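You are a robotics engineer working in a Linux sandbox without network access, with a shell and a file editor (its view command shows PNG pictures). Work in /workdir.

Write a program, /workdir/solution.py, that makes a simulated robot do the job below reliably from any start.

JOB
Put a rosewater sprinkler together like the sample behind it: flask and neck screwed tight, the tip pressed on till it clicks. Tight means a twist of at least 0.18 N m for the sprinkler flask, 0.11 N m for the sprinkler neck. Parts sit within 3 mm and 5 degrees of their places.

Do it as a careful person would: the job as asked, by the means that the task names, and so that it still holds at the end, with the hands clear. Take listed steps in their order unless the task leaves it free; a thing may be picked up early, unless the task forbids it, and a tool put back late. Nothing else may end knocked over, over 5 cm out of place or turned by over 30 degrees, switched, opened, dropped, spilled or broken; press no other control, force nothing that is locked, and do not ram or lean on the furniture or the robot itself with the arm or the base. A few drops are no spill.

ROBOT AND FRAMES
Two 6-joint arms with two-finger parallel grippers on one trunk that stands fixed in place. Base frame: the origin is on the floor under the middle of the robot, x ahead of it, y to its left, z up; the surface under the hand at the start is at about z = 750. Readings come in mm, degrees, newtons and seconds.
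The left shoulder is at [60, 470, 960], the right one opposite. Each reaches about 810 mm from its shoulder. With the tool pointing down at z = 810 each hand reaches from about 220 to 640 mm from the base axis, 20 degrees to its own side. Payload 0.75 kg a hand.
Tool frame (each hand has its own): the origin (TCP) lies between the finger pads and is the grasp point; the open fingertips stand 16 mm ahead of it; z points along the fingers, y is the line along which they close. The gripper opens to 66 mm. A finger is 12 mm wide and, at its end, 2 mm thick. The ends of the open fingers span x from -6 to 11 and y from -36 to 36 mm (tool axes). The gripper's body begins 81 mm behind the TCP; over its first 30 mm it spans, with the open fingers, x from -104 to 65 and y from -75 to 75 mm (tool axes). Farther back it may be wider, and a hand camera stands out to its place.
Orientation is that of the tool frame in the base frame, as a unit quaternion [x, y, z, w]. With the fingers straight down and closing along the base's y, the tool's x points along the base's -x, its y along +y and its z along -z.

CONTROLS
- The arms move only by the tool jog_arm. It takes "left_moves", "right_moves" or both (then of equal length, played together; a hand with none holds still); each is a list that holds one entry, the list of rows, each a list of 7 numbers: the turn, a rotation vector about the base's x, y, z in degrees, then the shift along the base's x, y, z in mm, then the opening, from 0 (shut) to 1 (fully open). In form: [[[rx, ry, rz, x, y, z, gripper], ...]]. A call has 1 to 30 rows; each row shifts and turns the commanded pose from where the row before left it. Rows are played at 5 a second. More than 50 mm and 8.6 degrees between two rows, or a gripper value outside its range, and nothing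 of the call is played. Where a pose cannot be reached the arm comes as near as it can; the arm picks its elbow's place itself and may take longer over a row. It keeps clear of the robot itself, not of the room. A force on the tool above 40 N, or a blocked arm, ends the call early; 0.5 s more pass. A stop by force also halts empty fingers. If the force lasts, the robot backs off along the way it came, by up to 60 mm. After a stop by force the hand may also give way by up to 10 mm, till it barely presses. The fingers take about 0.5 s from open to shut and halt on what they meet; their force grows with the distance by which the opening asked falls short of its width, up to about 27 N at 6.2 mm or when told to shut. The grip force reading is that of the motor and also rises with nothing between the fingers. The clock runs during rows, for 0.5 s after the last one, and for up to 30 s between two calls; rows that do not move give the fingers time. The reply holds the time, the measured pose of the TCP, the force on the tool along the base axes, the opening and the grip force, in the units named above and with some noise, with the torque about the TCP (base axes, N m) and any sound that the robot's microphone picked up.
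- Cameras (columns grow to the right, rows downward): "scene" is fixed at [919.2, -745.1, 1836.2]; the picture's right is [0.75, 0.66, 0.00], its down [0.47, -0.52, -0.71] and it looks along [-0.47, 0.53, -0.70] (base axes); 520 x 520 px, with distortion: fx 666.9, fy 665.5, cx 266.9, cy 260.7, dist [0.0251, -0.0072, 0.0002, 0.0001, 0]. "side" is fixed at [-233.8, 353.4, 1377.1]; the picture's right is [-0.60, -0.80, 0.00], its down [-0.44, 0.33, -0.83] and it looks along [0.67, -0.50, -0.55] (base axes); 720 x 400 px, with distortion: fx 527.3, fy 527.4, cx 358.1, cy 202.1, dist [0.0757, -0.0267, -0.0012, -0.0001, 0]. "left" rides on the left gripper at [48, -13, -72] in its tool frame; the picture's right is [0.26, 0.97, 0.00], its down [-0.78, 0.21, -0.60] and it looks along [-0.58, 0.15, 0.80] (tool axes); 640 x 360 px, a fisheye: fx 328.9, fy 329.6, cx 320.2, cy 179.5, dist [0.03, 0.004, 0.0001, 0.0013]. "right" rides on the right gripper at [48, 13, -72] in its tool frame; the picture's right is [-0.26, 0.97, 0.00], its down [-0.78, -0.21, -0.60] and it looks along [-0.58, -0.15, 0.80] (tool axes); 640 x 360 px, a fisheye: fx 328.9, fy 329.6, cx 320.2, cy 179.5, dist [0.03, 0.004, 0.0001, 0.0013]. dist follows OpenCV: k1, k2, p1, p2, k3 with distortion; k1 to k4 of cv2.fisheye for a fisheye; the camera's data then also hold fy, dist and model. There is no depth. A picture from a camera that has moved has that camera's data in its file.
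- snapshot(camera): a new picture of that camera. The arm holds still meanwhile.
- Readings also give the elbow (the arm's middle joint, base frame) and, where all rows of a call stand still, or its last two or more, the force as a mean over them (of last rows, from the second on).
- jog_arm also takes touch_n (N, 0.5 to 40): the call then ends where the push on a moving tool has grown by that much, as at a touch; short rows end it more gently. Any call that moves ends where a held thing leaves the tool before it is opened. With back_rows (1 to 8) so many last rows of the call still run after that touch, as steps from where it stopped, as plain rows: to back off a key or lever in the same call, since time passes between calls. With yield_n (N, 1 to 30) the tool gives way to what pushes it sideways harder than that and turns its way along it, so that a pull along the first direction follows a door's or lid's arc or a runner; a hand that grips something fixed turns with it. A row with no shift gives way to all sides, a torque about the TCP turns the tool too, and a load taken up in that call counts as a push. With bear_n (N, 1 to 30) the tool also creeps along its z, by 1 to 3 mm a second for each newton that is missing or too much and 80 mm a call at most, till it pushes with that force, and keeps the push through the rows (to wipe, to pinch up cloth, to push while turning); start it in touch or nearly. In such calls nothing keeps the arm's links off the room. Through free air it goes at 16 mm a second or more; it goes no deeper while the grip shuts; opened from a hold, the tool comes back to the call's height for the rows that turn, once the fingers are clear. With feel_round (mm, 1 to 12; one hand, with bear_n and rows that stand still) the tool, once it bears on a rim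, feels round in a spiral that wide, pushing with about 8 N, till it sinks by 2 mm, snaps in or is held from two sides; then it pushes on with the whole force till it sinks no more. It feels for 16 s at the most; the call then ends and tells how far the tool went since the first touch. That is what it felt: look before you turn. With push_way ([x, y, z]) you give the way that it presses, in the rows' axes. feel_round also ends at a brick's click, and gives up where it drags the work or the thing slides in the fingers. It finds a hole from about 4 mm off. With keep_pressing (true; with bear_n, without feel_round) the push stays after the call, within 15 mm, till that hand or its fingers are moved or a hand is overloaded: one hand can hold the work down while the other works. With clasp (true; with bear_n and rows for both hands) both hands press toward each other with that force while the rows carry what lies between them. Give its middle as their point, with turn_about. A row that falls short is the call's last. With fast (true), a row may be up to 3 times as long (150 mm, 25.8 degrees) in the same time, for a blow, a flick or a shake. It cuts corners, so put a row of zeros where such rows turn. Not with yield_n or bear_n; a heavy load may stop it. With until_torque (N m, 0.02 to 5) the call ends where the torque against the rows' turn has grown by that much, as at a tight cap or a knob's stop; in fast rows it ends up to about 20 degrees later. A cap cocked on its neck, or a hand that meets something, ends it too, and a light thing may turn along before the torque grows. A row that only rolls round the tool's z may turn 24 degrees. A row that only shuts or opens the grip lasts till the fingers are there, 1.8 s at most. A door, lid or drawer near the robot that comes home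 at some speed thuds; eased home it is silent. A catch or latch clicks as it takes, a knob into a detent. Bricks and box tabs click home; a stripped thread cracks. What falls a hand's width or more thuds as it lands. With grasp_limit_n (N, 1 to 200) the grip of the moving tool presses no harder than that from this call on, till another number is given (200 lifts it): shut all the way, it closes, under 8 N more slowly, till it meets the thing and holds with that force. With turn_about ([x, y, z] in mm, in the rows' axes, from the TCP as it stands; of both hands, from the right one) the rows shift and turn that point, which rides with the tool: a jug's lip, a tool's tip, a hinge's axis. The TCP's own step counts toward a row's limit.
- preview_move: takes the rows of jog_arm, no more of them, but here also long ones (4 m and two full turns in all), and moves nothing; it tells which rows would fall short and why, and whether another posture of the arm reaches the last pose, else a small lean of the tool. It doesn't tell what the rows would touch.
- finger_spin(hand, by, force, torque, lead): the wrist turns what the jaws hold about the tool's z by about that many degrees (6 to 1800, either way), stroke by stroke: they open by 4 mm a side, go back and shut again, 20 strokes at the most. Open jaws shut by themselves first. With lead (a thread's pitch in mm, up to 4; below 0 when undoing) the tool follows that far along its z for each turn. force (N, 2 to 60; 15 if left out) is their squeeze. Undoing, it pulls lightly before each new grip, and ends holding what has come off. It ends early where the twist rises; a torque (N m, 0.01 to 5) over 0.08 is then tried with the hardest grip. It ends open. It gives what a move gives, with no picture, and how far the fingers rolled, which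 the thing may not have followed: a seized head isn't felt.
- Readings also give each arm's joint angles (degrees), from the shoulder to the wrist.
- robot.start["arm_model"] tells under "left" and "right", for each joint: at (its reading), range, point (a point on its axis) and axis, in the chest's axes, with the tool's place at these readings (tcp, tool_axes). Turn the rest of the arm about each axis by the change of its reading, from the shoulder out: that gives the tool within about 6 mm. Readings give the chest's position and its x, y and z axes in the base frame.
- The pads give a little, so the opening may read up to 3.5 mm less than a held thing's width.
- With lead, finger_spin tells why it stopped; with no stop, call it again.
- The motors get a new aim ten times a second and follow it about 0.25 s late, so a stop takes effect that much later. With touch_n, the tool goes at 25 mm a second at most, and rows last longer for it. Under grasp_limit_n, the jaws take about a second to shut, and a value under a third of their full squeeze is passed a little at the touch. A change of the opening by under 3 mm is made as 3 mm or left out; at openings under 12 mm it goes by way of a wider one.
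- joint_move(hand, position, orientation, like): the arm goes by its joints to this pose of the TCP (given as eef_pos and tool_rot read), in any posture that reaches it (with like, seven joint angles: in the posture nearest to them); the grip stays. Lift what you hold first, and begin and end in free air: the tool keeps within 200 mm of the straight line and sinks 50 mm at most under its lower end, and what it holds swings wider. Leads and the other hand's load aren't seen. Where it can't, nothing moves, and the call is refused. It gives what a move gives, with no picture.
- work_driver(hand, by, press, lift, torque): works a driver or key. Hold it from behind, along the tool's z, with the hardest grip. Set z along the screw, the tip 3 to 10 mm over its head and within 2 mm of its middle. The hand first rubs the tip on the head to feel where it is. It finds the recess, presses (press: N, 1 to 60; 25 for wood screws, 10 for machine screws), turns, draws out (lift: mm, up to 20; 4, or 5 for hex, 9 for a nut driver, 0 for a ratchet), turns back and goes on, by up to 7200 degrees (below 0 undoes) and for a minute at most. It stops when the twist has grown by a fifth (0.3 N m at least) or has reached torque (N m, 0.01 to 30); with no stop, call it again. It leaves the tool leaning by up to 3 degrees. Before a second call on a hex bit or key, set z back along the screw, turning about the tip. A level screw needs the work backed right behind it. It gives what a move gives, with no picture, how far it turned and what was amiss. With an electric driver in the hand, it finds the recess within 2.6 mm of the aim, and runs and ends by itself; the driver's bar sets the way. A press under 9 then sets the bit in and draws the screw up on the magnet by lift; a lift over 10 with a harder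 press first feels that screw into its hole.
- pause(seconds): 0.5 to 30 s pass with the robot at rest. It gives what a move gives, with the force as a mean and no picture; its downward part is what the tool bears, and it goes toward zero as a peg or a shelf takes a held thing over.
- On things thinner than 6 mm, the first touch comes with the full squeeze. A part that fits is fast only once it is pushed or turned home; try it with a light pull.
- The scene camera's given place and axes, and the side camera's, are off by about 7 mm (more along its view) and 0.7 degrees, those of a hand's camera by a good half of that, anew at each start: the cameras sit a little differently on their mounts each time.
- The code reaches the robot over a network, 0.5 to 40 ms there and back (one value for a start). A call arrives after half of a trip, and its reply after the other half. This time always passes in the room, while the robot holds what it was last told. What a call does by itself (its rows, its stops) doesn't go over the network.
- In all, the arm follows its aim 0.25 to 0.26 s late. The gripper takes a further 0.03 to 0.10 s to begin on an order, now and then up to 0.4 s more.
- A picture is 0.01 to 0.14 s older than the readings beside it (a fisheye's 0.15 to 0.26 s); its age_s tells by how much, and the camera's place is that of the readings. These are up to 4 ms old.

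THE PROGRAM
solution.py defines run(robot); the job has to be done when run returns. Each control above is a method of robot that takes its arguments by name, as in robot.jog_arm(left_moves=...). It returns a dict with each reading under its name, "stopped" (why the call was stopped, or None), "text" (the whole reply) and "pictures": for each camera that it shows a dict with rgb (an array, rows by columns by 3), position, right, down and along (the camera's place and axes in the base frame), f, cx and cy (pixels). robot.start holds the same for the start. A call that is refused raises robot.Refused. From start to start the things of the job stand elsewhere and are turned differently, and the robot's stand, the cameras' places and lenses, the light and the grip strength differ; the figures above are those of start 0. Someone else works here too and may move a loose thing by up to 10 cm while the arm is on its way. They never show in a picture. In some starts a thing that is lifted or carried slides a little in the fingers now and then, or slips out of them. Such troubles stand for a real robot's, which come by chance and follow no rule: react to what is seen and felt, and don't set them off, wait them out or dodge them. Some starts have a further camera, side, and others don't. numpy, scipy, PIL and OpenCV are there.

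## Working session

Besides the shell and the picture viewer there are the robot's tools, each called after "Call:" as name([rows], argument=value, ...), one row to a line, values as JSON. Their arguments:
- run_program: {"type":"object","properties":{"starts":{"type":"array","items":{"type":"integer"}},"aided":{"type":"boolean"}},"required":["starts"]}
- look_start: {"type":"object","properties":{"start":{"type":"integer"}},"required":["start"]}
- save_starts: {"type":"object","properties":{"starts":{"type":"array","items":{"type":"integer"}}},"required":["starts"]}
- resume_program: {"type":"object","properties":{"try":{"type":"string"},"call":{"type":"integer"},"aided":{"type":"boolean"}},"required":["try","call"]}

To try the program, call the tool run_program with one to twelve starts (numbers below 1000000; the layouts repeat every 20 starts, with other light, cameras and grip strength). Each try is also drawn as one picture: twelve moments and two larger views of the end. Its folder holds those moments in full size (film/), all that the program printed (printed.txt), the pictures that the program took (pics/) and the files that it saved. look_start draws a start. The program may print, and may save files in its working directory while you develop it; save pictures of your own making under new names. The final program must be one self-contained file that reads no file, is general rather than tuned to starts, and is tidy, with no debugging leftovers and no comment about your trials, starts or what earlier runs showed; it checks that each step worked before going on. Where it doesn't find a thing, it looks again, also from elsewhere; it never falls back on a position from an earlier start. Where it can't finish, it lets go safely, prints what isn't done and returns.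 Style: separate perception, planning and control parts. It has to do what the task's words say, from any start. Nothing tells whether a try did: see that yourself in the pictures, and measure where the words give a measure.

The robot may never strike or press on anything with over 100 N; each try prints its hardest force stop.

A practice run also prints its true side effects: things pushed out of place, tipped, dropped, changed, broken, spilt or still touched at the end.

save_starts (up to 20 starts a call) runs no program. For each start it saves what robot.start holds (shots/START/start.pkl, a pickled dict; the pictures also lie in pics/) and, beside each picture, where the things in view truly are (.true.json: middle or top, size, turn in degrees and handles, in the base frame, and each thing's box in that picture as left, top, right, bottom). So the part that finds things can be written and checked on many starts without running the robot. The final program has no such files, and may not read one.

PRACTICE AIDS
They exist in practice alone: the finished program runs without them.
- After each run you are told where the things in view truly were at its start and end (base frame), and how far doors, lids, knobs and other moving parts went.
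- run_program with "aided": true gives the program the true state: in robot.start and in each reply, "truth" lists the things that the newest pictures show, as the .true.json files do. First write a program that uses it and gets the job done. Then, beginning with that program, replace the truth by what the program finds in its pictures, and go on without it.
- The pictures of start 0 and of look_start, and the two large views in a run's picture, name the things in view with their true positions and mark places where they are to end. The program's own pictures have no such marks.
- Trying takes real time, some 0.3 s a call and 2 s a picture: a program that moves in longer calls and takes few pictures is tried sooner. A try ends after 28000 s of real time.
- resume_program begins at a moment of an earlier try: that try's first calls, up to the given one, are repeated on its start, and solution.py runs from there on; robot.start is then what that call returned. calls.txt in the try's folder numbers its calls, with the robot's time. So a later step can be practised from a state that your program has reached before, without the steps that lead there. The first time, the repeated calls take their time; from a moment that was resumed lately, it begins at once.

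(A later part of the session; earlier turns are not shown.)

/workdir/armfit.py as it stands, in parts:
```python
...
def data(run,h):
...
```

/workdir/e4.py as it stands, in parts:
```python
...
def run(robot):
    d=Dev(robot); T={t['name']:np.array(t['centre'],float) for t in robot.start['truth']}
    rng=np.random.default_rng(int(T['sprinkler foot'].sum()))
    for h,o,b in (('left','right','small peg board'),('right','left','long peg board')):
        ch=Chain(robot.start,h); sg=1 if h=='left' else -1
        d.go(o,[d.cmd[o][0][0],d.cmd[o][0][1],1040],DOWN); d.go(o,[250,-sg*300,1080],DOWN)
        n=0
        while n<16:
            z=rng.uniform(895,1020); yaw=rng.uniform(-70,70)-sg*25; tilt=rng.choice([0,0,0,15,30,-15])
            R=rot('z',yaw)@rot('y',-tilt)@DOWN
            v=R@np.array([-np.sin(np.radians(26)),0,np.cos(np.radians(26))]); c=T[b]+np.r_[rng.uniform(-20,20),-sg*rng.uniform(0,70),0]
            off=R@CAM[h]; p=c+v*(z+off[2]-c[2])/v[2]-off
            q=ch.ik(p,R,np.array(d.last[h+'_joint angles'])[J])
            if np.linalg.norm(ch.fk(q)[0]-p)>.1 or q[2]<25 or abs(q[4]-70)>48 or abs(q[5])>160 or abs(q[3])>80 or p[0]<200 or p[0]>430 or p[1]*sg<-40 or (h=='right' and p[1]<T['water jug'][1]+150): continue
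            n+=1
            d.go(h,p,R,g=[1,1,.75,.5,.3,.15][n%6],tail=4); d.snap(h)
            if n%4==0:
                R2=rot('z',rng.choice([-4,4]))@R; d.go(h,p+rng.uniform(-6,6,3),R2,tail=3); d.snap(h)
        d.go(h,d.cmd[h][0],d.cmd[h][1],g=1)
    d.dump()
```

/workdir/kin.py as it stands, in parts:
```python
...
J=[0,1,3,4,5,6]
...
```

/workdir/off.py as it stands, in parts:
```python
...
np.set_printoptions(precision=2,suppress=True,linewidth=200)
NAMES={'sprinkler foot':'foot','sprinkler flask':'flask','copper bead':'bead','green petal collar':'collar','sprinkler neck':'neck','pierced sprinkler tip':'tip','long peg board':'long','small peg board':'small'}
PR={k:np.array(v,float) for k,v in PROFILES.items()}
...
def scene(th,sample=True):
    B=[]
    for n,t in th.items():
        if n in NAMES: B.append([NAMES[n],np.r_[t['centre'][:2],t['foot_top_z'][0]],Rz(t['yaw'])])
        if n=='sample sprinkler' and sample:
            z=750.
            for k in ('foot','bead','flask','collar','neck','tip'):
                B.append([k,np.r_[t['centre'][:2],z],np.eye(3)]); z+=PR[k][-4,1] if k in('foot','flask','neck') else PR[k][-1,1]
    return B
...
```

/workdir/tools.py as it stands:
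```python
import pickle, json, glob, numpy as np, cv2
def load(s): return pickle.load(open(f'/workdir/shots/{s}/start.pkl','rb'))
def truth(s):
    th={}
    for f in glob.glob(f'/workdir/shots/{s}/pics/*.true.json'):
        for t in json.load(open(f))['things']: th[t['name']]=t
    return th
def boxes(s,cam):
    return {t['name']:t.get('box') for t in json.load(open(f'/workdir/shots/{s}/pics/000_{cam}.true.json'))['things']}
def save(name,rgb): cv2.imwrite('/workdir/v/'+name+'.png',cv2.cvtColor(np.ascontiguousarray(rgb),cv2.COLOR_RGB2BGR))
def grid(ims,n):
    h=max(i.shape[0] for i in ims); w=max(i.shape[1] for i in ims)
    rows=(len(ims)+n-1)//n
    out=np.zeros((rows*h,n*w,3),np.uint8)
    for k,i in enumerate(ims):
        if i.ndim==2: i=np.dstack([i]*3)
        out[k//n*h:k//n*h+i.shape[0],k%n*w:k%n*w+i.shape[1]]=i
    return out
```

```bash
cd /workdir && python3 - <<'E'
from tools import *
s=load(0); p=s['pictures']['left']; print({k:v for k,v in p.items() if k!='rgb'}); print(s['arm_model']['left']); print([k for k in s]); print(s['text'][:1500] if 'text' in s else '')
import pickle
print({k:np.round(v,2).tolist() for k,v in pickle.load(open('prof.pkl','rb')).items()})
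print(json.load(open('/workdir/shots/0/pics/000_scene.true.json'))['things'][:3])
E
cat runs/005_start0/calls.txt | head -8; ls runs/005_start0 | head -20
```

```text
{'position': array([ 215.7,  102.7, 1153.5]), 'right': array([-0.2538,  0.9671,  0.0149]), 'down': array([0.7821, 0.1962, 0.5915]), 'along': array([ 0.5691,  0.1618, -0.8062]), 'f': 328.9, 'cx': 320.2, 'cy': 179.5, 'fy': 329.6, 'dist': array([0.03  , 0.004 , 0.0001, 0.0013]), 'model': 'fisheye', 'age_s': 0.182}
{'at': [59.89, 10.53, 0.0, 72.54, 0.19, 97.86, 59.72], 'range': [[-175.0, 175.0], [-104.0, 70.0], [0.0, 0.0], [2.0, 178.0], [-175.0, 175.0], [-105.0, 126.0], [-175.0, 175.0]], 'point': [[60.0, 470.0, -48.0], [60.0, 470.0, 0.0], [60.0, 470.0, 0.0], [116.9, 371.9, 284.1], [216.5, 200.2, 308.2], [266.3, 114.3, 320.3], [265.1, 115.6, 215.5]], 'axis': [[0.0, 0.0, -1.0], [0.865, 0.5017, 0.0], [0.0, 0.0, 0.0], [0.865, 0.5017, 0.0], [-0.498, 0.8587, -0.1206], [0.8652, 0.5014, -0.0033], [0.0109, -0.0124, 0.9999]], 'slides': [False, False, False, False, False, False, False], 'tcp': [264.2, 116.8, 120.5], 'tool_axes': [[-0.9999, 0.0025, 0.0102], [0.0026, 0.9999, 0.0123], [-0.0101, 0.0124, -0.9999]]}
['stopped', 'text', 'clock', 'left_eef_pos', 'left_tool_rot', 'left_force', 'left_torque', 'left_finger_gap', 'left_finger_force', 'left_joint angles', 'left_elbow', 'right_eef_pos', 'right_tool_rot', 'right_force', 'right_torque', 'right_finger_gap', 'right_finger_force', 'right_joint angles', 'right_elbow', 'chest position', 'chest axes', 'pictures', 'arm_model']
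clock: 0.0
left_eef_pos: [264.0, 117.1, 1080.3]
left_tool_rot: [0.001, 1.0, 0.006, -0.005]
left_force: [-0.3, -0.4, 0.2]
left_torque: [0.03, -0.04, -0.03]
left_finger_gap: 66.1
left_finger_force: 0.0
left_joint angles: [59.9, 10.5, 0.0, 72.5, 0.2, 97.9, 59.7]
left_elbow: [116.9, 372.0, 1244.0]
right_eef_pos: [340.4, -92.9, 1037.3]
right_tool_rot: [-0.003, 1.0, -0.006, -0.005]
right_force: [0.1, 0.9, 0.6]
right_torque: [-0.02, 0.01, -0.01]
right_finger_gap: 66.1
right_finger_force: 0.1
right_joint angles: [53.3, 23.5, 0.0, 61.6, 0.1, 95.9, 53.0]
right_elbow: [163.9, -330.1, 1211.0]
chest position: [-0.1, 0.0, 960.0]
chest axes: [[1.0, 0.0004, 0.0], [-0.0004, 1.0, 0.0], [0.0, 0.0, 1.0]]
{'foot': [[35.49, -0.0], [36.62, 1.85], [36.62, 4.96], [35.41, 7.91], [25.57, 12.74], [15.89, 18.1], [10.97, 24.09], [9.54, 28.62], [8.87, 34.76], [12.09, 41.58], [12.09, 42.2], [3.82, 42.2], [3.82, 65.13], [3.05, 67.04]], 'flask': [[10.79, 0.0], [10.79, 4.51], [17.68, 9.23], [25.06, 17.54], [27.13, 21.96], [29.07, 35.11], [27.72, 44.44], [24.88, 52.49], [16.21, 62.83], [11.65, 67.29], [12.88, 72.59], [12.88, 72.47], [4.63, 72.47], [4.63, 89.96], [4.08, 92.03]], 'bead': [[9.64, -0.0], [15.02, 5.62], [15.15, 6.93], [14.45, 9.61], [9.5, 14.07]], 'collar': [[11.08, -0.0], [19.13, 3.33], [20.32, 5.69], [20.07, 7.9], [11.44, 11.02]], 'neck': [[11.22, 0.0], [12.13, 5.89], [10.76, 14.15], [7.84, 21.59], [7.36, 40.13], [5.95, 82.45], [8.02, 87.01], [8.02, 89.96], [3.97, 89.96], [3.97, 97.62], [3.11, 99.05]], 'tip': [[8.1, 0.0], [8.1, 4.16], [13.0, 11.23], [14.09, 16.68], [12.89, 22.63], [7.95, 26.8], [3.26, 28.04]], 'board': [10.47, 5.64, 11.41, 0.03, -0.23]}
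[{'name': 'sprinkler foot', 'centre': [413.0, 57.0, 783.0], 'size': [74.0, 74.0, 67.0], 'yaw': 80.0, 'tilt': 0, 'foot_top_z': [750.0, 817.0], 'box': [321, 299, 356, 334]}, {'name': 'copper bead', 'centre': [344.0, -173.0, 777.0], 'size': [31.0, 31.0, 14.0], 'yaw': 89.0, 'tilt': 0, 'foot_top_z': [770.0, 784.0], 'box': [233, 355, 249, 369]}, {'name': 'green petal collar', 'centre': [376.0, 181.0, 775.0], 'size': [40.0, 40.0, 11.0], 'yaw': 82.0, 'tilt': 0, 'foot_top_z': [770.0, 781.0], 'box': [350, 266, 369, 281]}]
1 0.8 s jog_arm
2 2.5 s jog_arm
3 4.7 s jog_arm
4 4.7 s snapshot
5 8.0 s jog_arm
6 8.1 s snapshot
7 10.2 s jog_arm
8 10.3 s snapshot
calls.txt
film
film.png
fits.pkl
log.pkl
pics
printed.txt
solution.py
```

```bash
mkdir -p /workdir/src && cd /workdir/src && cat > a_geometry.py <<'E'
"""Puts a rosewater sprinkler together: foot, bead, flask, collar, neck, tip.

Lengths are in mm, angles in degrees, poses are 4 x 4 matrices in the base frame.
"""
import cv2
import numpy as np
from scipy.spatial.transform import Rotation

HANDS = ("left", "right")
TABLE_Z = 750.0
OPENING = 66.0
UP = np.array([0.0, 0.0, 1.0])
DEG = np.pi / 180


# ======================================================================== geometry

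def turn(vector):
    """Rotation matrix of a rotation vector in degrees."""
    return cv2.Rodrigues(np.asarray(vector, float) * DEG)[0]


def turn_vector(rotation):
    return Rotation.from_matrix(rotation).as_rotvec() / DEG


def pose(position=(0, 0, 0), rotation=np.eye(3)):
    result = np.eye(4)
    result[:3, :3], result[:3, 3] = rotation, position
    return result


def inverse(frame):
    return pose(-frame[:3, 3] @ frame[:3, :3], frame[:3, :3].T)


def outward(frame, points):
    """Points given in a frame, in the axes that the frame itself is given in."""
    return np.asarray(points, float) @ frame[:3, :3].T + frame[:3, 3]


def inward(frame, points):
    return (np.asarray(points, float) - frame[:3, 3]) @ frame[:3, :3]


def shifted(frame, shift):
    return pose(frame[:3, 3] + shift, frame[:3, :3])


def unit(vectors):
    return vectors / (np.linalg.norm(vectors, axis=-1, keepdims=True) + 1e-12)


def angle_between(a, b):
    return np.arctan2(np.linalg.norm(np.cross(a, b)), np.dot(a, b)) / DEG


def ramp(values, low, high):
    return np.clip((values - low) / (high - low), 0, 1)


class Lens:
    """A pinhole camera with distortion, or a fisheye."""

    def __init__(self, data):
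        self.focal = np.array([data["f"], data.get("fy", data["f"])], float)
        self.centre = np.array([data["cx"], data["cy"]], float)
        self.k = np.array(data.get("dist", [0] * 5), float)
        self.fisheye = data.get("model") == "fisheye"
        self.size = np.array(data["rgb"].shape[1::-1])

    def project(self, points):
        k = self.k
        if self.fisheye:
            radius = np.hypot(points[..., 0], points[..., 1]) + 1e-12
            angle = np.arctan2(radius, points[..., 2])
            a2 = angle * angle
            scale = angle * (1 + a2 * (k[0] + a2 * (k[1] + a2 * (k[2] + a2 * k[3])))) / radius
            return points[..., :2] * scale[..., None] * self.focal + self.centre
        depth = np.maximum(points[..., 2], 1e-6)
        x, y = points[..., 0] / depth, points[..., 1] / depth
        r2 = np.minimum(x * x + y * y, 2.0)
        scale = 1 + r2 * (k[0] + r2 * (k[1] + r2 * k[4]))
        plane = np.stack([x * scale + 2 * k[2] * x * y + k[3] * (r2 + 2 * x * x),
                          y * scale + k[2] * (r2 + 2 * y * y) + 2 * k[3] * x * y], -1)
        return plane * self.focal + self.centre

    def covers(self, pixels, margin=5):
        return ((pixels > margin) & (pixels < self.size - 1 - margin)).all(-1)


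class Chain:
    """Kinematics of one arm. Twists are columns: the turn, then the shift of the origin."""
    MOVING = [0, 1, 3, 4, 5, 6]

    def __init__(self, start, hand):
        model = start["arm_model"][hand]
        chest = pose(start["chest position"], np.array(start["chest axes"], float).T)
        self.zero = np.array(model["at"], float)[self.MOVING]
        self.limits = np.array(model["range"], float)[self.MOVING]
        self.points = outward(chest, np.array(model["point"])[self.MOVING])
        self.axes = unit(np.array(model["axis"], float)[self.MOVING] @ chest[:3, :3].T)
        tool_axes = Rotation.from_matrix(np.array(model["tool_axes"], float).T).as_matrix()
        self.tool = chest @ pose(model["tcp"], tool_axes)
        self.shoulder = self.points[1]

    def links(self, joints):
        """How far each link has moved from the model's posture."""
        frames, frame = [], np.eye(4)
        for point, axis, angle in zip(self.points, self.axes, joints - self.zero):
            rotation = turn(axis * angle)
            frame = frame @ pose(point - rotation @ point, rotation)
            frames.append(frame)
        return np.array(frames)

    def forward(self, joints):
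        return self.links(joints)[-1] @ self.tool

    def forward_twists(self, joints):
        frames = self.links(joints)
        axes = np.einsum("nij,nj->ni", frames[:, :3, :3], self.axes) * DEG
        points = np.einsum("nij,nj->ni", frames[:, :3, :3], self.points) + frames[:, :3, 3]
        return frames[-1] @ self.tool, np.vstack([axes.T, np.cross(points, axes).T])

    def solve(self, goal, seed):
        """Joint angles near the seed that give the pose, or None."""
        joints = np.array(seed, float)
        for _ in range(40):
            tool, twists = self.forward_twists(joints)
            error = np.r_[turn_vector(goal[:3, :3] @ tool[:3, :3].T), goal[:3, 3] - tool[:3, 3]]
            if np.abs(error).max() < 1e-3:
                return joints
            rates = np.vstack([twists[:3] / DEG, twists[3:] + np.cross(twists[:3].T, tool[:3, 3]).T])
            step = np.linalg.solve(rates.T @ rates + 1e-4 * np.eye(6), rates.T @ error)
            joints += step * min(1.0, 20 / np.abs(step).max())
        return None


# ======================================================================== shapes

FELT, WOOD, BRASS, COPPER, RUBBER = range(5)
LIMB, CREASE = 0, 1


class Edges:
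    """Sampled edges: points, tangents, directions out of the material, kind, material, weight."""

    def __init__(self):
        self.pieces = []

    def add(self, points, tangents, normals, kind, material, weight=1.0):
        count = len(points)
        self.pieces.append((points, np.broadcast_to(tangents, (count, 3)), np.broadcast_to(normals, (count, 3)),
                            np.broadcast_to(kind, count), np.full(count, material), np.full(count, weight)))

    def arrays(self):
        return [np.concatenate(column) for column in zip(*self.pieces)]


class Lathe:
    """A solid of revolution; its profile (radius, height) runs from the bottom to the top."""

    def __init__(self, material, profile, seat=None, bore=None):
        self.material, self.bore = material, bore
        self.profile = np.array(profile, float)
        self.radius, self.height = self.profile.max(0)
        self.seat = seat or self.height

    def radius_at(self, height):
        return float(np.interp(height, self.profile[:, 1], self.profile[:, 0]))

    def edges(self, eye, step):
        corners = np.vstack([[0, 0], self.profile, [0, self.height]])
        spans = np.diff(corners, axis=0)
        lengths = np.linalg.norm(spans, axis=1)
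        faces = np.c_[spans[:, 1], -spans[:, 0]] / lengths[:, None]
        bearing = np.arctan2(eye[1], eye[0])
        swing = faces[:, 0] * (np.hypot(eye[0], eye[1]) + 1e-6)
        level = faces[:, 1] * (eye[2] - corners[:-1, 1]) - faces[:, 0] * corners[:-1, 0]
        edges = Edges()
        for i in np.flatnonzero(np.abs(level) < np.abs(swing)):
            count = max(1, round(lengths[i] / step))
            along = corners[i] + ((np.arange(count) + 0.5) / count)[:, None] * spans[i]
            for side in (1, -1):
                angle = bearing + side * np.arccos(-level[i] / swing[i])
                plane = np.array([[np.cos(angle), np.sin(angle), 0], UP])
                edges.add(along @ plane, spans[i] @ plane / lengths[i], faces[i] @ plane, LIMB, self.material)
        for i in range(1, len(corners) - 1):
            bend = np.arctan2(spans[i - 1, 0] * spans[i, 1] - spans[i - 1, 1] * spans[i, 0], spans[i - 1] @ spans[i])
            if bend <= 0:
                continue
            radial, tangent = self._circle(corners[i, 0], step, bearing)
            facing = radial[:, 0] * np.cos(bearing) + radial[:, 1] * np.sin(bearing)
            below, above = (swing[j] * facing + level[j] > 0 for j in (i - 1, i))
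            crease = below & above
            keep = (below != above) | (crease & (bend > 1.0))
            normal = np.where(crease[:, None], [1.0, 0.0], faces[i - 1] + faces[i])
            edges.add((corners[i, 0] * radial + corners[i, 1] * UP)[keep], tangent[keep],
                      (normal[:, :1] * radial + normal[:, 1:] * UP)[keep], crease[keep].astype(int), self.material)
        if self.bore and eye[2] > self.height:
            radial, tangent = self._circle(self.bore, step, bearing)
            edges.add(self.bore * radial + self.height * UP, tangent, -radial, CREASE, self.material)
        return edges.arrays()

    @staticmethod
    def _circle(radius, step, start):
        count = max(8, int(2 * np.pi * radius / step))
        angles = start + (np.arange(count) + 0.5) / count * 2 * np.pi
        cos, sin, zero = np.cos(angles), np.sin(angles), np.zeros(count)
        return np.c_[cos, sin, zero], np.c_[-sin, cos, zero]

    def hides(self, eye, points, grow):
        """Which of the points lie behind this solid, grown by so much, as seen from the eye."""
        rays = eye - points
        reach = np.linalg.norm(rays, axis=1, keepdims=True)
        rays = rays / reach
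        rising = np.diff(self.profile[:, 1]) > 0.05
        (r0, z0), (r1, z1) = self.profile[:-1][rising].T, self.profile[1:][rising].T
        dz = np.where(np.abs(rays[:, 2:]) < 1e-6, 1e-6, rays[:, 2:])
        enter, leave = (z0 + 0.02 - points[:, 2:]) / dz, (z1 - 0.02 - points[:, 2:]) / dz
        near, far = np.maximum(np.minimum(enter, leave), 0.6), np.minimum(np.maximum(enter, leave), reach)
        slope = (r1 - r0) / (z1 - z0)
        radius, growth = r0 + grow + slope * (points[:, 2:] - z0), slope * dz
        a = (rays[:, :2] ** 2).sum(1, keepdims=True) - growth ** 2
        b = (points[:, :2] * rays[:, :2]).sum(1, keepdims=True) - radius * growth
        c = (points[:, :2] ** 2).sum(1, keepdims=True) - radius ** 2
        deepest = np.clip(-b / np.maximum(a, 1e-9), near, far)
        inside = np.min([a * t * t + 2 * b * t + c for t in (near, far, deepest)], axis=0) < 0
        return ((near < far) & inside).any(1)


class Board:
    """A wooden tray lined with felt; pegs maps each part to its place along the tray and its height."""
    height, rim, felt_z = 10.5, 5.64, 11.4

    def __init__(self, length, pegs):
        self.half, self.pegs = np.array([length / 2, 44.9]), pegs
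        self.radius = np.linalg.norm(self.half)

    def edges(self, eye, step):
        corners = np.array([[1, -1], [1, 1], [-1, 1], [-1, -1], [1, -1.0]])
        edges = Edges()
        for a, b in zip(corners[:-1], corners[1:]):
            normal = (a + b) / 2
            facing = eye[:2] @ normal > self.half @ np.abs(normal)
            lines = [(self.half - self.rim, self.felt_z, LIMB, FELT, 1.0),
                     (self.half, self.height, CREASE if facing else LIMB, WOOD, 1.0)]
            if facing:
                lines.append((self.half, 0.0, LIMB, WOOD, 0.3))
            for half, height, kind, material, weight in lines:
                count = max(3, int(np.linalg.norm((b - a) * half) / step / 2))
                along = (np.arange(count) + 0.5) / count * 0.94 + 0.03
                edges.add(np.c_[(a + along[:, None] * (b - a)) * half, np.full(count, height)],
                          np.r_[(b - a) / 2, 0], np.r_[normal, 0], kind, material, weight)
        return edges.arrays()

    def hides(self, eye, points, grow):
        rays = eye - points
        rays = np.where(np.abs(rays) < 1e-9, 1e-9, rays)
        low = (np.r_[0.3 - self.half, 0] - points) / rays
        high = (np.r_[self.half - 0.3, self.height - 0.3] - points) / rays
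        return np.maximum(np.minimum(low, high).max(1), 0) < np.minimum(np.maximum(low, high).min(1), 1)


class Fingers:
    """The edges of both fingers that their hand's camera sees against the room."""
    CORNERS = np.array([[-1.14, 0.02, 15.38], [8.65, 0.56, 16.86], [-22.86, 6.09, -45.0], [15.82, 17.56, -20.0]])
    LINES = ((0, 1, 0.15, 0.85), (0, 2, 0.04, 1.0), (1, 3, 0.04, 1.0))
    SMALLEST_GAP = 33.0

    def __init__(self, gap):
        self.gap = gap

    def edges(self, eye, step):
        edges = Edges()
        for side in (1, -1):
            corners = (self.CORNERS + [0, self.gap / 2, 0]) * [1, side, 1]
            for a, b, first, last in self.LINES:
                span = corners[b] - corners[a]
                along = np.linspace(first, last, max(2, int(np.linalg.norm(span) / step / 1.5)))
                normal = unit(np.cross(span, corners[a] - eye))
                normal *= np.sign(normal @ (corners[a] - corners.mean(0)))
                edges.add(corners[a] + along[:, None] * span, unit(span), normal, LIMB, RUBBER)
        return edges.arrays()


SHAPES = {
    "foot": Lathe(BRASS, [(35.5, 0), (36.6, 1.8), (36.6, 5), (35.4, 7.9), (25.6, 12.7), (15.9, 18.1), (11, 24.1),
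                          (9.5, 28.6), (8.9, 34.8), (12.1, 41.6), (12.1, 42.2), (3.8, 42.2), (3.8, 65.1), (3.1, 67)],
                  seat=42.2),
    "bead": Lathe(COPPER, [(9.6, 0), (15, 5.6), (15.1, 6.9), (14.4, 9.6), (9.5, 14.1)], bore=4.7),
    "flask": Lathe(BRASS, [(10.8, 0), (10.8, 4.5), (17.7, 9.2), (25.1, 17.5), (27.1, 22), (29.1, 35.1), (27.7, 44.4),
                           (24.9, 52.5), (16.2, 62.8), (11.7, 67.3), (12.9, 72.5), (4.6, 72.5), (4.6, 90), (4.1, 92)],
                   seat=72.5),
    "collar": Lathe(FELT, [(11.1, 0), (19.1, 3.3), (20.3, 5.7), (20.1, 7.9), (11.4, 11)], bore=5.7),
    "neck": Lathe(BRASS, [(11.2, 0), (12.1, 5.9), (10.8, 14.1), (7.8, 21.6), (7.4, 40.1), (5.9, 82.5), (8, 87),
                          (8, 90), (4, 90), (4, 97.6), (3.1, 99.1)], seat=90.0),
    "tip": Lathe(BRASS, [(8.1, 0), (8.1, 4.2), (13, 11.2), (14.1, 16.7), (12.9, 22.6), (7.9, 26.8), (3.3, 28)]),
    "small board": Board(170.0, {"collar": (-45, 20), "flask": (45, 12)}),
    "long board": Board(180.0, {"neck": (-60, 12), "bead": (0, 20), "tip": (60, 12)}),
}
BOARDS = ("small board", "long board")
ORDER = ("foot", "bead", "flask", "collar", "neck", "tip")
E
cat > b_belief.py <<'E'


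# ======================================================================== perception: pictures

class Picture:
    """A picture with its colours sorted into materials, and with the robot's own parts masked."""

    def __init__(self, camera, data, joints, gaps):
        self.camera, self.joints, self.gaps = camera, joints, gaps
        self.lens = Lens(data)
        self.given = given_pose(data)
        rgb = data["rgb"].astype(np.float32)
        lab = cv2.cvtColor(cv2.GaussianBlur(rgb / 255, (0, 0), 0.7), cv2.COLOR_RGB2Lab)
        self.colour = lab * np.float32([0.6, 1, 1])
        self.materials = self._materials(rgb)
        self.masked = self._robot_mask(rgb)

    @staticmethod
    def _materials(rgb):
        smooth = np.log(cv2.GaussianBlur(rgb, (0, 0), 0.8) + 12)
        red, yellow = smooth[..., 0] - smooth[..., 1], smooth[..., 1] - smooth[..., 2]
        light = rgb.mean(2)
        grey = (light > 60) & (rgb.max(2) < 245) & (np.abs(red - 0.03) < 0.1) & (np.abs(yellow - 0.1) < 0.11)
        if grey.sum() < 100:
            grey = np.ones_like(grey)
        red, yellow, level = red - np.median(red[grey]), yellow - np.median(yellow[grey]), np.median(light[grey])
        glare = ramp(smooth[..., :2].mean(2), np.log(min(1.45 * level, 225) + 12), np.log(min(1.8 * level, 250) + 13))
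        lit = ramp(light, 25, 45)
        felt = ramp(-red, 0.12, 0.3)
        wood = ramp(red, 0.04, 0.13) * ramp(yellow, 0.03, 0.1) * lit
        brass = np.maximum(ramp(yellow, 0.06, 0.18) * ramp(red, -0.35, -0.15) * ramp(red, 0.22, 0.12) * lit, glare)
        copper = np.maximum(ramp(red, 0.12, 0.3), 0.7 * glare)
        rubber = ramp(light, 0.7 * level, 0.4 * level) * (1 - felt)
        return np.dstack([felt, wood, brass, copper, rubber]).astype(np.float32)

    @staticmethod
    def _robot_mask(rgb):
        smooth = cv2.GaussianBlur(rgb, (0, 0), 1.5)
        light = smooth.mean(2)
        dark = (light < 0.42 * np.percentile(light, 75)) & (smooth[..., 1] - smooth[..., 0] < 9)
        dark = cv2.morphologyEx(dark.astype(np.uint8), cv2.MORPH_OPEN, np.ones((5, 5)))
        _, labels, stats, _ = cv2.connectedComponentsWithStats(dark)
        large = stats[:, cv2.CC_STAT_AREA] > 1500
        large[0] = False
        return cv2.dilate(large[labels].astype(np.uint8), np.ones((9, 9))) > 0

    @staticmethod
    def sample(image, pixels):
        pixels = pixels.astype(np.float32)
        return cv2.remap(image, pixels[..., 0], pixels[..., 1], cv2.INTER_LINEAR, borderMode=cv2.BORDER_REPLICATE)

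    def match(self, outline, spread):
        """For each outline point: how far along its normal the fitting edge lies, and how clear that edge is."""
        reach = np.ceil(3 * spread.max() + 2.5)
        steps = np.arange(-reach, reach + 0.1, 0.5)
        normals = outline["normal"]
        pixels = outline["pixel"][:, None] + steps[:, None] * normals[:, None]
        sideways = np.c_[normals[:, 1], -normals[:, 0]][:, None]
        colour = sum(self.sample(self.colour, pixels + k * sideways) for k in (-1, 0, 1)) / 3
        rows = np.arange(len(normals))
        material = np.dstack([self.sample(self.materials[..., k], pixels) for k in range(5)])[rows, :, outline["material"]]
        slope = np.linalg.norm(colour[:, 2:] - colour[:, :-2], axis=2)[:, 2:-2]
        middle, steps = slope[:, 1:-1], steps[4:-4]
        crease = (outline["kind"] == CREASE)[:, None]
        gate = np.where(crease, 0.5 * (0.05 + material[:, :-8]), 0.05 + material[:, :-8] * (1 - 0.7 * material[:, 8:]))
        quality = ((middle >= slope[:, :-2]) & (middle > slope[:, 2:])) * middle / (middle + 5) * gate
        score = quality * np.exp(-steps ** 2 / (2 * spread[:, None] ** 2)) * (np.abs(steps) < 3 * spread[:, None])
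        best = score.argmax(1)
        before, peak, after = (slope[rows, best + k] for k in range(3))
        fraction = 0.25 * (before - after) / np.minimum(before - 2 * peak + after, -1e-6)
        found = score[rows, best] > 0
        return (steps[best] + fraction) * found, quality[rows, best] * found


def given_pose(data):
    axes = Rotation.from_matrix(np.c_[data["right"], data["down"], data["along"]]).as_matrix()
    return pose(data["position"], axes)


def read_pose(reading, hand):
    return pose(reading[hand + "_eef_pos"], Rotation.from_quat(reading[hand + "_tool_rot"]).as_matrix())


# ======================================================================== perception: where things are

class Body:
    """A thing with its nominal place in the frame of its parent: the room (None), a hand or another body."""

    def __init__(self, shape, parent, place):
        self.shape, self.parent, self.place = shape, parent, place


class Belief:
    """One Gaussian over the arms' joint errors, the cameras' mounts and the poses of all bodies.

    Each has a block of six numbers. Pictures update them all at once, by fitting outlines to edges.
    """
    JOINT_ERROR = np.array([1.5, 1.5, 1.5, 2.5, 2.5, 3.0])
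    JOINT_DRIFT = np.array([0.06, 0.08, 0.08, 0.15, 0.15, 0.15])
    DRIFT_LENGTH = 15.0
    HAND_MOUNT = np.array([0.45, 0.45, 0.45, 2.5, 2.5, 5.0])
    FIXED_MOUNT = np.array([0.6, 0.6, 0.6, 6.0, 6.0, 12.0])
    EDGE_NOISE = 1.5
    SPREADS = (9.0, 6.0, 4.0, 2.8, 2.0, 1.4, 1.1)

    def __init__(self, start):
        self.mean, self.covariance = np.zeros(0), np.zeros((0, 0))
        self.blocks, self.priors, self.bodies = {}, {}, {}
        self.chains = {hand: Chain(start, hand) for hand in HANDS}
        self.mounts = {hand: inverse(read_pose(start, hand)) @ given_pose(start["pictures"][hand]) for hand in HANDS}
        self.joints = {hand: self.chains[hand].zero for hand in HANDS}
        self.cameras = tuple(start["pictures"])
        for hand in HANDS:
            self._restart(("error", hand), self.JOINT_ERROR)
            self._restart(("drift", hand), self.JOINT_DRIFT)
        for camera in self.cameras:
            self._restart(("mount", camera), self.HAND_MOUNT if camera in HANDS else self.FIXED_MOUNT)

    # ---------------------------------------------------------------- bookkeeping

    def _restart(self, key, sigma):
        if key not in self.blocks:
            self.blocks[key] = slice(len(self.mean), len(self.mean) + 6)
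            self.mean, self.covariance = np.pad(self.mean, (0, 6)), np.pad(self.covariance, (0, 6))
        block = self.blocks[key]
        self.priors[key] = np.square(sigma)
        self.mean[block] = self.covariance[block] = self.covariance[:, block] = 0
        self.covariance[block, block] = np.diag(self.priors[key])

    def put(self, name, shape, parent, place, sigma):
        """Starts a body anew at a place in its parent's frame; sigma is for its turn, then its shift."""
        self.bodies[name] = Body(shape, parent, place)
        self._restart(name, sigma)

    def loosen(self, key, sigma):
        block = self.blocks[key]
        self.covariance[block, block] += np.diag(np.square(sigma))

    def forget_certainty(self):
        """Keeps the estimates but returns to the first uncertainty, so that pictures can be used once more."""
        self.covariance = np.diag(np.concatenate([self.priors[key] for key in self.blocks]))

    def hand_over(self, name, parent, sigma):
        """Ties a body, where it stands, to another parent, and adds to its uncertainty."""
        body, block = self.bodies[name], self.blocks[name]
        frame, twists = self.frame(name)
        parent_frame, parent_twists = self.frame(parent)
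        change = np.eye(len(self.mean))
        change[block] = np.linalg.solve(self._own_twists(frame, frame), twists - parent_twists)
        self.covariance = change @ self.covariance @ change.T
        body.parent, body.place = parent, inverse(parent_frame) @ frame
        self.mean[block] = 0
        self.loosen(name, sigma)

    def follow(self, joints):
        """Takes the arms' new readings; what was learnt for one posture only fades as they leave it."""
        for hand in HANDS:
            keep = self._kept_drift(hand, joints[hand])
            block = self.blocks["drift", hand]
            self.mean[block] *= keep
            self.covariance[block] *= keep
            self.covariance[:, block] *= keep
            self.loosen(("drift", hand), self.JOINT_DRIFT * np.sqrt(1 - keep ** 2))
            self.joints[hand] = joints[hand]

    def _kept_drift(self, hand, joints):
        way = np.linalg.norm((joints - self.joints[hand]) * [1, 1, 1, 1, 1, 0.1])
        return np.exp(-way / self.DRIFT_LENGTH)

    def joint_error(self, hand, joints):
        """True less read joint angles, near these readings."""
        drift = self.mean[self.blocks["drift", hand]] * self._kept_drift(hand, joints)
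        return self.mean[self.blocks["error", hand]] + drift

    # ---------------------------------------------------------------- frames

    @staticmethod
    def _own_twists(frame, nominal):
        axes = frame[:3, :3] * DEG
        return np.block([[axes, np.zeros((3, 3))], [np.cross(frame[:3, 3], axes.T).T, nominal[:3, :3]]])

    def _displaced(self, key, nominal, twists):
        block = self.blocks[key]
        frame = nominal @ pose(self.mean[block][3:], turn(self.mean[block][:3]))
        twists = twists.copy()
        twists[:, block] += self._own_twists(frame, nominal)
        return frame, twists

    def frame(self, name):
        """The pose of a body or a tool, and how each number of the estimate moves it."""
        twists = np.zeros((6, len(self.mean)))
        if name is None:
            return np.eye(4), twists
        if name in HANDS:
            joints = self.joints[name]
            tool, by_joint = self.chains[name].forward_twists(joints + self.joint_error(name, joints))
            twists[:, self.blocks["error", name]] = twists[:, self.blocks["drift", name]] = by_joint
            return tool, twists
        body = self.bodies[name]
        parent, twists = self.frame(body.parent)
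        return self._displaced(name, parent @ body.place, twists)

    def camera_frame(self, picture):
        if picture.camera not in HANDS:
            return self._displaced(("mount", picture.camera), picture.given, self.frame(None)[1])
        tool, twists = self.frame(picture.camera)
        return self._displaced(("mount", picture.camera), tool @ self.mounts[picture.camera], twists)

    def pose(self, name):
        return self.frame(name)[0]

    def position(self, name):
        return self.pose(name)[:3, 3]

    def relative(self, name, other):
        return inverse(self.pose(other)) @ self.pose(name)

    def doubt(self, name, other, point):
        """Covariance of the gap between two frames at a point of the room."""
        twists = self.frame(name)[1] - self.frame(other)[1]
        rates = twists[3:] + np.cross(twists[:3].T, point).T
        return rates @ self.covariance @ rates.T

    # ---------------------------------------------------------------- fitting

    def outline(self, picture, names, spacing=3.5):
        """The visible edge points of these bodies, with the rate at which the estimate moves each across its edge."""
        camera, camera_twists = self.camera_frame(picture)
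        lens, eye = picture.lens, camera[:3, 3]
        frames = {name: self.frame(name) for name in self.bodies}
        seen = [(name, self.bodies[name].shape, *frames[name]) for name in names]
        if picture.camera in HANDS and picture.gaps[picture.camera] > Fingers.SMALLEST_GAP:
            seen.append(("fingers", Fingers(picture.gaps[picture.camera]), *self.frame(picture.camera)))
        pieces = []
        for name, shape, frame, twists in seen:
            step = spacing * np.linalg.norm(eye - frame[:3, 3]) / lens.focal[0]
            points, tangents, normals, kind, material, weight = shape.edges(inward(frame, eye), step)
            points = outward(frame, points)
            local = inward(camera, points)
            pixels = lens.project(local)
            keep = (local[:, 2] > 5) & lens.covers(pixels)
            if name != "fingers":
                keep[keep] = ~picture.masked[pixels[keep, 1].astype(int), pixels[keep, 0].astype(int)]
            for other, body in self.bodies.items():
                keep[keep] = ~self._hidden(body.shape, frames[other][0], eye, points[keep], -0.25 if other == name else 1.0)
            rates = np.stack([(lens.project(local[keep] + 1e-2 * axis) - pixels[keep]) / 1e-2 for axis in camera[:3, :3]], -1)
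            along = unit(np.einsum("nij,nj->ni", rates, tangents[keep] @ frame[:3, :3].T))
            across = np.c_[-along[:, 1], along[:, 0]]
            gradient = np.einsum("ni,nij->nj", across, rates)
            side = np.where((gradient * (normals[keep] @ frame[:3, :3].T)).sum(1, keepdims=True) < 0, -1.0, 1.0)
            gradient *= side
            pieces.append(dict(name=np.full(keep.sum(), name), pixel=pixels[keep], normal=across * side, kind=kind[keep],
                               material=material[keep], weight=weight[keep],
                               rate=np.c_[np.cross(points[keep], gradient), gradient] @ (twists - camera_twists)))
        return {key: np.concatenate([piece[key] for piece in pieces]) for key in pieces[0]} if pieces else None

    @staticmethod
    def _hidden(shape, frame, eye, points, grow):
        middle = outward(frame, [0, 0, shape.height / 2]) - eye
        size = np.hypot(shape.radius, shape.height / 2) + 2
        near = np.linalg.norm(np.cross(unit(points - eye), middle), axis=1) < size
        if near.any():
            near[near] = shape.hides(inward(frame, eye), inward(frame, points[near]), grow)
        return near

    def observe(self, picture, names, pins=()):
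        """Fits these bodies to the picture. Returns, for each, how well it fits (0 to 1) and its count of edge points.

        Pins (body, point on it, pixel) tell roughly where a body shows; they only start the fit.
        """
        prior, information = self.mean.copy(), np.linalg.inv(self.covariance)
        for _ in range(3 if pins else 0):
            rates, misses = self._pinned(picture, pins)
            self.mean += np.linalg.solve(information + rates.T @ rates / 4, rates.T @ misses / 4 + information @ (prior - self.mean))
        for widest in self.SPREADS:
            outline = self.outline(picture, names)
            if outline is None or len(outline["name"]) < 3:
                self.mean = prior
                return {name: (0.0, 0) for name in names}
            rates = outline["rate"]
            spread = np.clip(2 * np.sqrt(((rates @ self.covariance) * rates).sum(1)), self.SPREADS[-1], widest)
            misses, quality = picture.match(outline, spread)
            step = np.zeros_like(prior)
            for _ in range(5):
                left = misses - rates @ step
                weight = quality * outline["weight"] / (1 + (left / (0.6 * spread)) ** 2) / self.EDGE_NOISE ** 2
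                total = information + rates.T @ (rates * weight[:, None])
                step = np.linalg.solve(total, rates.T @ (weight * misses) + information @ (prior - self.mean))
            self.mean += step
        self.covariance = np.linalg.inv((total + total.T) / 2)
        agreement = quality * (np.abs(misses - rates @ step) < 1.2)
        limb = outline["kind"] == LIMB
        return {name: (float(agreement[mine].mean()) if mine.any() else 0.0, int(mine.sum()))
                for name in (*names, "fingers") for mine in [limb & (outline["name"] == name)]}

    def _pinned(self, picture, pins):
        camera, camera_twists = self.camera_frame(picture)
        rates, misses = [], []
        for name, point, pixel in pins:
            frame, twists = self.frame(name)
            point = outward(frame, point)
            local = inward(camera, point)
            shown = picture.lens.project(local)
            gradient = (picture.lens.project(local + 1e-2 * camera[:3, :3]) - shown).T / 1e-2
            rates.append(np.c_[np.cross(point, gradient), gradient] @ (twists - camera_twists))
            misses.append(pixel - shown)
        return np.vstack(rates), np.concatenate(misses)
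E
cat > ../devtruth.py <<'E'


TRUTH_NAMES={'sprinkler foot':'foot','sprinkler flask':'flask','copper bead':'bead','green petal collar':'collar','sprinkler neck':'neck','pierced sprinkler tip':'tip','long peg board':'long board','small peg board':'small board','sample sprinkler':'sample','sample sign':'sign','water jug':'jug'}
def tdict(tr): return {TRUTH_NAMES.get(t['name'],t['name']):t for t in tr}
def seed_truth(B,T,sig=3.):
    for b in BOARDS:
        pegs=SHAPES[b].pegs; a,c=list(pegs)[0],list(pegs)[-1]; d=np.array(T[c]['centre'][:2])-T[a]['centre'][:2]
        B.put(b,SHAPES[b],None,pose([*T[b]['centre'][:2],TABLE_Z],turn(UP*np.degrees(np.arctan2(d[1],d[0])))),[.02,.02,2,sig,sig,.1])
        for n,(u,z) in pegs.items(): B.put(n,SHAPES[n],b,pose([u,0,z]),[.3,.3,.01,.5,.5,.2])
    B.put('foot',SHAPES['foot'],None,pose([*T['foot']['centre'][:2],TABLE_Z]),[.02,.02,.01,sig,sig,.1])
def coarse_pin(B,pic,names,rng=70):
    o=B.outline(pic,names,6); 
    if o is None: return []
    k=(o['name']!='fingers')&(o['kind']==LIMB)
    if k.sum()<25: return []
    G=np.pad(cv2.GaussianBlur(pic.materials[...,:4],(0,0),1.5),((rng+5,rng+5),(rng+5,rng+5),(0,0)),'edge'); sc=0
    for uv,n,m in zip(o['pixel'][k],o['normal'][k],o['material'][k]):
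        for sg in(1,-1):
            a=np.round(uv-sg*3*n).astype(int)+5; sc=sc+sg*G[a[1]:a[1]+2*rng+1:2,a[0]:a[0]+2*rng+1:2,m]
    i=np.unravel_index(sc.argmax(),sc.shape); sh=np.array(i[::-1])*2.-rng
    if sc.max()/k.sum()<.25: return []
    return [(names[0],np.zeros(3),pic.lens.project(inward(B.camera_frame(pic)[0],B.position(names[0])))+sh)]
def overlay(B,pic,rgb,sc=1,names=None):
    im=cv2.resize(rgb,None,fx=sc,fy=sc,interpolation=cv2.INTER_CUBIC); o=B.outline(pic,names or list(B.bodies))
    for uv in o['pixel']: cv2.circle(im,tuple(np.round(((uv+.5)*sc-.5)*8).astype(int)),5,(255,0,255),-1,cv2.LINE_AA,3)
    return im
np.set_printoptions(precision=2,suppress=True,linewidth=200)
E
cd /workdir && cat > t1.py <<'E'
import sys,pickle,time
from tools import *
for f in ('src/a_geometry.py','src/b_belief.py','devtruth.py'): exec(open(f).read())
run=sys.argv[1]; s=int(run.split('start')[1]); L=pickle.load(open(run+'/log.pkl','rb')); start=L[0][2]
B=Belief(start); T=tdict(truth(s%20).values()); seed_truth(B,T); pics=[]
for n,k,r in L:
    if 'left_eef_pos' in r: last=r
    if n=='snapshot':
        h=k['camera']; d=r['pictures'][h]; J={}
        for g in HANDS:
            ch=B.chains[g]; J[g]=ch.solve(given_pose(d)@inverse(B.mounts[g]) if g==h else read_pose(last,g),np.array(last[g+'_joint angles'])[ch.MOVING])
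        pics.append((Picture(h,d,J,{g:last[g+'_finger_gap'] for g in HANDS}),d['rgb']))
seen={h:0 for h in HANDS}; ims=[]
for pic,rgb in pics:
    t=time.time(); B.follow(pic.joints); pins=[]; h=pic.camera
    if seen[h]<2:
        for b in BOARDS: pins+=coarse_pin(B,pic,[b,*SHAPES[b].pegs])
    seen[h]+=1; b='small board' if h=='left' else 'long board'; before=B.relative(b,h)[:3,3]
    fit=B.observe(pic,list(B.bodies),pins); 
    print(h,len(pins),'%.2f'%(time.time()-t),B.relative(b,h)[:3,3]-before,' '.join('%s:%.2f'%(k[:4],v[0]) for k,v in fit.items() if v[1]>5)); ims.append(overlay(B,pic,rgb))
for h in HANDS: print(h,B.mean[B.blocks['error',h]],B.mean[B.blocks['mount',h]])
for n in B.bodies: print(n,B.position(n)-[*T[n]['centre'][:2],T[n]['foot_top_z'][0]],B.mean[B.blocks[n]])
save('a',grid(ims[0:3]+ims[20:23],3))
E
export OMP_NUM_THREADS=1; python3 t1.py runs/005_start2
```

```text
left 1 0.17 [14.97 17.56  8.64] smal:0.37 coll:0.14 flas:0.35 foot:0.33 fing:0.63
left 1 0.17 [-3.54 -0.51 -2.83] smal:0.52 coll:0.09 flas:0.32 foot:0.28 fing:0.54
left 0 0.12 [-0.1   0.03 -0.29] smal:0.49 coll:0.16 flas:0.28 long:0.47
left 0 0.12 [0.03 0.11 0.22] smal:0.52 coll:0.14 flas:0.32 long:0.52 foot:0.33
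left 0 0.11 [-0.08  0.02  0.19] smal:0.52 coll:0.14 flas:0.31 long:0.54 foot:0.31
left 0 0.10 [-0.3  -1.3   0.24] smal:0.46 flas:0.28
left 0 0.14 [-0.59 -0.28 -0.4 ] smal:0.50 coll:0.09 flas:0.30 foot:0.26 fing:0.54
left 0 0.14 [-0.36 -0.26  0.07] smal:0.45 coll:0.13 flas:0.38 foot:0.24 fing:0.59
left 0 0.14 [-0.88  0.11 -0.22] smal:0.46 coll:0.09 flas:0.36 long:0.44 foot:0.29 fing:0.59
left 0 0.14 [-0.   -0.06  0.11] smal:0.45 coll:0.08 flas:0.33 long:0.44 tip:0.36 foot:0.09 fing:0.57
left 0 0.11 [-0.95 -0.52 -0.28] smal:0.47 coll:0.12 flas:0.30 foot:0.34
left 0 0.11 [-0.25 -0.35  0.02] smal:0.50 flas:0.31 foot:0.06
left 0 0.13 [-0.21  0.53 -0.23] smal:0.37 coll:0.14 flas:0.28 long:0.36 neck:0.41 bead:0.67 tip:0.33 foot:0.00
left 0 0.15 [-1.03  0.48 -0.1 ] smal:0.44 coll:0.11 flas:0.35 long:0.49 neck:0.41 bead:0.51 tip:0.31 foot:0.14 fing:0.59
left 0 0.14 [-0.07 -0.01  0.18] smal:0.43 coll:0.13 flas:0.31 long:0.47 neck:0.41 bead:0.54 tip:0.30 foot:0.10 fing:0.58
left 0 0.17 [-0.71 -0.45 -0.22] smal:0.48 coll:0.19 flas:0.37 long:0.36 neck:0.28 bead:0.40 tip:0.31 foot:0.24 fing:0.49
left 0 0.14 [-0.85 -0.17 -0.27] smal:0.44 coll:0.06 flas:0.34 long:0.50 neck:0.29 bead:0.52 tip:0.32 foot:0.04 fing:0.60
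left 0 0.11 [-0.11  0.71  0.27] smal:0.53 coll:0.14 flas:0.28 foot:0.36
left 0 0.11 [-0.56 -0.33  0.1 ] smal:0.43 coll:0.13 flas:0.35 long:0.00 foot:0.20
left 0 0.11 [-0.04 -0.06  0.08] smal:0.41 coll:0.12 flas:0.32 foot:0.21
right 1 0.19 [-6.72 -5.72  0.6 ] smal:0.33 long:0.45 neck:0.39 bead:0.65 tip:0.40 foot:0.41 fing:0.60
right 1 0.16 [ 0.4  -0.03  0.87] long:0.44 neck:0.38 bead:0.55 tip:0.26 fing:0.60
right 0 0.12 [-2.    1.74 -0.94] long:0.52 neck:0.31 bead:0.68 tip:0.33 foot:0.28
right 0 0.13 [-0.33  0.77  0.46] smal:0.39 coll:0.14 flas:0.25 long:0.49 neck:0.31 bead:0.57 tip:0.20 foot:0.28
right 0 0.13 [-0.24 -0.04  0.02] smal:0.38 coll:0.08 flas:0.26 long:0.49 neck:0.30 bead:0.59 tip:0.26 foot:0.26
right 0 0.10 [-0.24  0.37 -0.24] long:0.49 neck:0.29 bead:0.62 tip:0.34
right 0 0.14 [ 0.2  -0.46  0.1 ] long:0.38 neck:0.36 bead:0.59 tip:0.37 fing:0.59
right 0 0.15 [-0.92 -1.2   0.29] smal:0.39 coll:0.08 long:0.38 neck:0.37 bead:0.63 tip:0.32 foot:0.32 fing:0.58
right 0 0.16 [-0.75  0.43 -0.11] smal:0.40 coll:0.08 flas:0.27 long:0.51 neck:0.29 bead:0.62 tip:0.31 foot:0.26 fing:0.61
right 0 0.15 [-0.02  0.23 -0.07] smal:0.41 coll:0.09 flas:0.24 long:0.50 neck:0.30 bead:0.60 tip:0.37 foot:0.27 fing:0.59
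right 0 0.12 [-0.13 -1.3   0.22] smal:0.38 coll:0.08 long:0.38 neck:0.20 bead:0.59 tip:0.31 foot:0.35
right 0 0.11 [-0.9  0.5 -0.3] long:0.39 neck:0.33 bead:0.53 tip:0.39 foot:0.27
right 0 0.11 [-0.22 -0.53  0.12] smal:0.36 coll:0.08 long:0.37 bead:0.62 tip:0.36 foot:0.34
right 0 0.14 [-0.06  0.27  0.18] smal:0.40 long:0.38 neck:0.33 bead:0.59 tip:0.37 foot:0.31 fing:0.60
right 0 0.14 [ 0.14 -0.1   0.06] smal:0.40 coll:0.07 long:0.38 neck:0.35 bead:0.62 tip:0.31 foot:0.31 fing:0.58
right 0 0.14 [-0.4  -0.32 -0.13] long:0.50 neck:0.39 bead:0.65 tip:0.39 foot:0.37 fing:0.60
right 0 0.13 [0.03 0.29 0.13] long:0.38 neck:0.39 bead:0.57 tip:0.32 foot:0.34 fing:0.61
right 0 0.11 [ 0.05 -0.08  0.1 ] long:0.49 neck:0.34 bead:0.56 tip:0.37 foot:0.30
right 0 0.11 [-0.19 -0.33 -0.18] smal:0.46 coll:0.08 long:0.47 neck:0.32 bead:0.67 tip:0.39
right 0 0.11 [0.23 0.01 0.1 ] smal:0.44 coll:0.07 long:0.40 neck:0.28 bead:0.61 tip:0.35
left [ 0.99  0.15 -0.06 -3.58 -1.46 -1.12] [-0.02  0.12  0.04 -3.19  0.21  0.5 ]
right [-0.38 -0.3  -0.06  1.44 -1.47  0.85] [-0.3  -0.13 -0.02 -2.55 -0.56 10.11]
small board [ 5.04  1.78 -0.03] [ 0.    0.    0.38  2.91 -4.48 -0.03]
collar [5.85 1.94 0.04] [-0.   -0.01 -0.   -0.01 -0.08  0.07]
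flask [5.31 2.81 0.01] [-0.1   0.07  0.    0.22  0.05  0.04]
long board [ 5.4  -0.04  0.03] [ 0.    0.   -0.05 -2.45 -4.81  0.03]
neck [5.36 0.11 0.11] [-0.17  0.06 -0.   -0.23 -0.09  0.08]
bead [5.45 0.06 0.18] [ 0.03 -0.02 -0.    0.06 -0.1   0.15]
tip [5.37 0.04 0.05] [-0.02  0.06 -0.    0.46  0.04  0.02]
foot [ 5.25  0.91 -0.  ] [-0.    0.   -0.    5.25  0.91 -0.  ]
```

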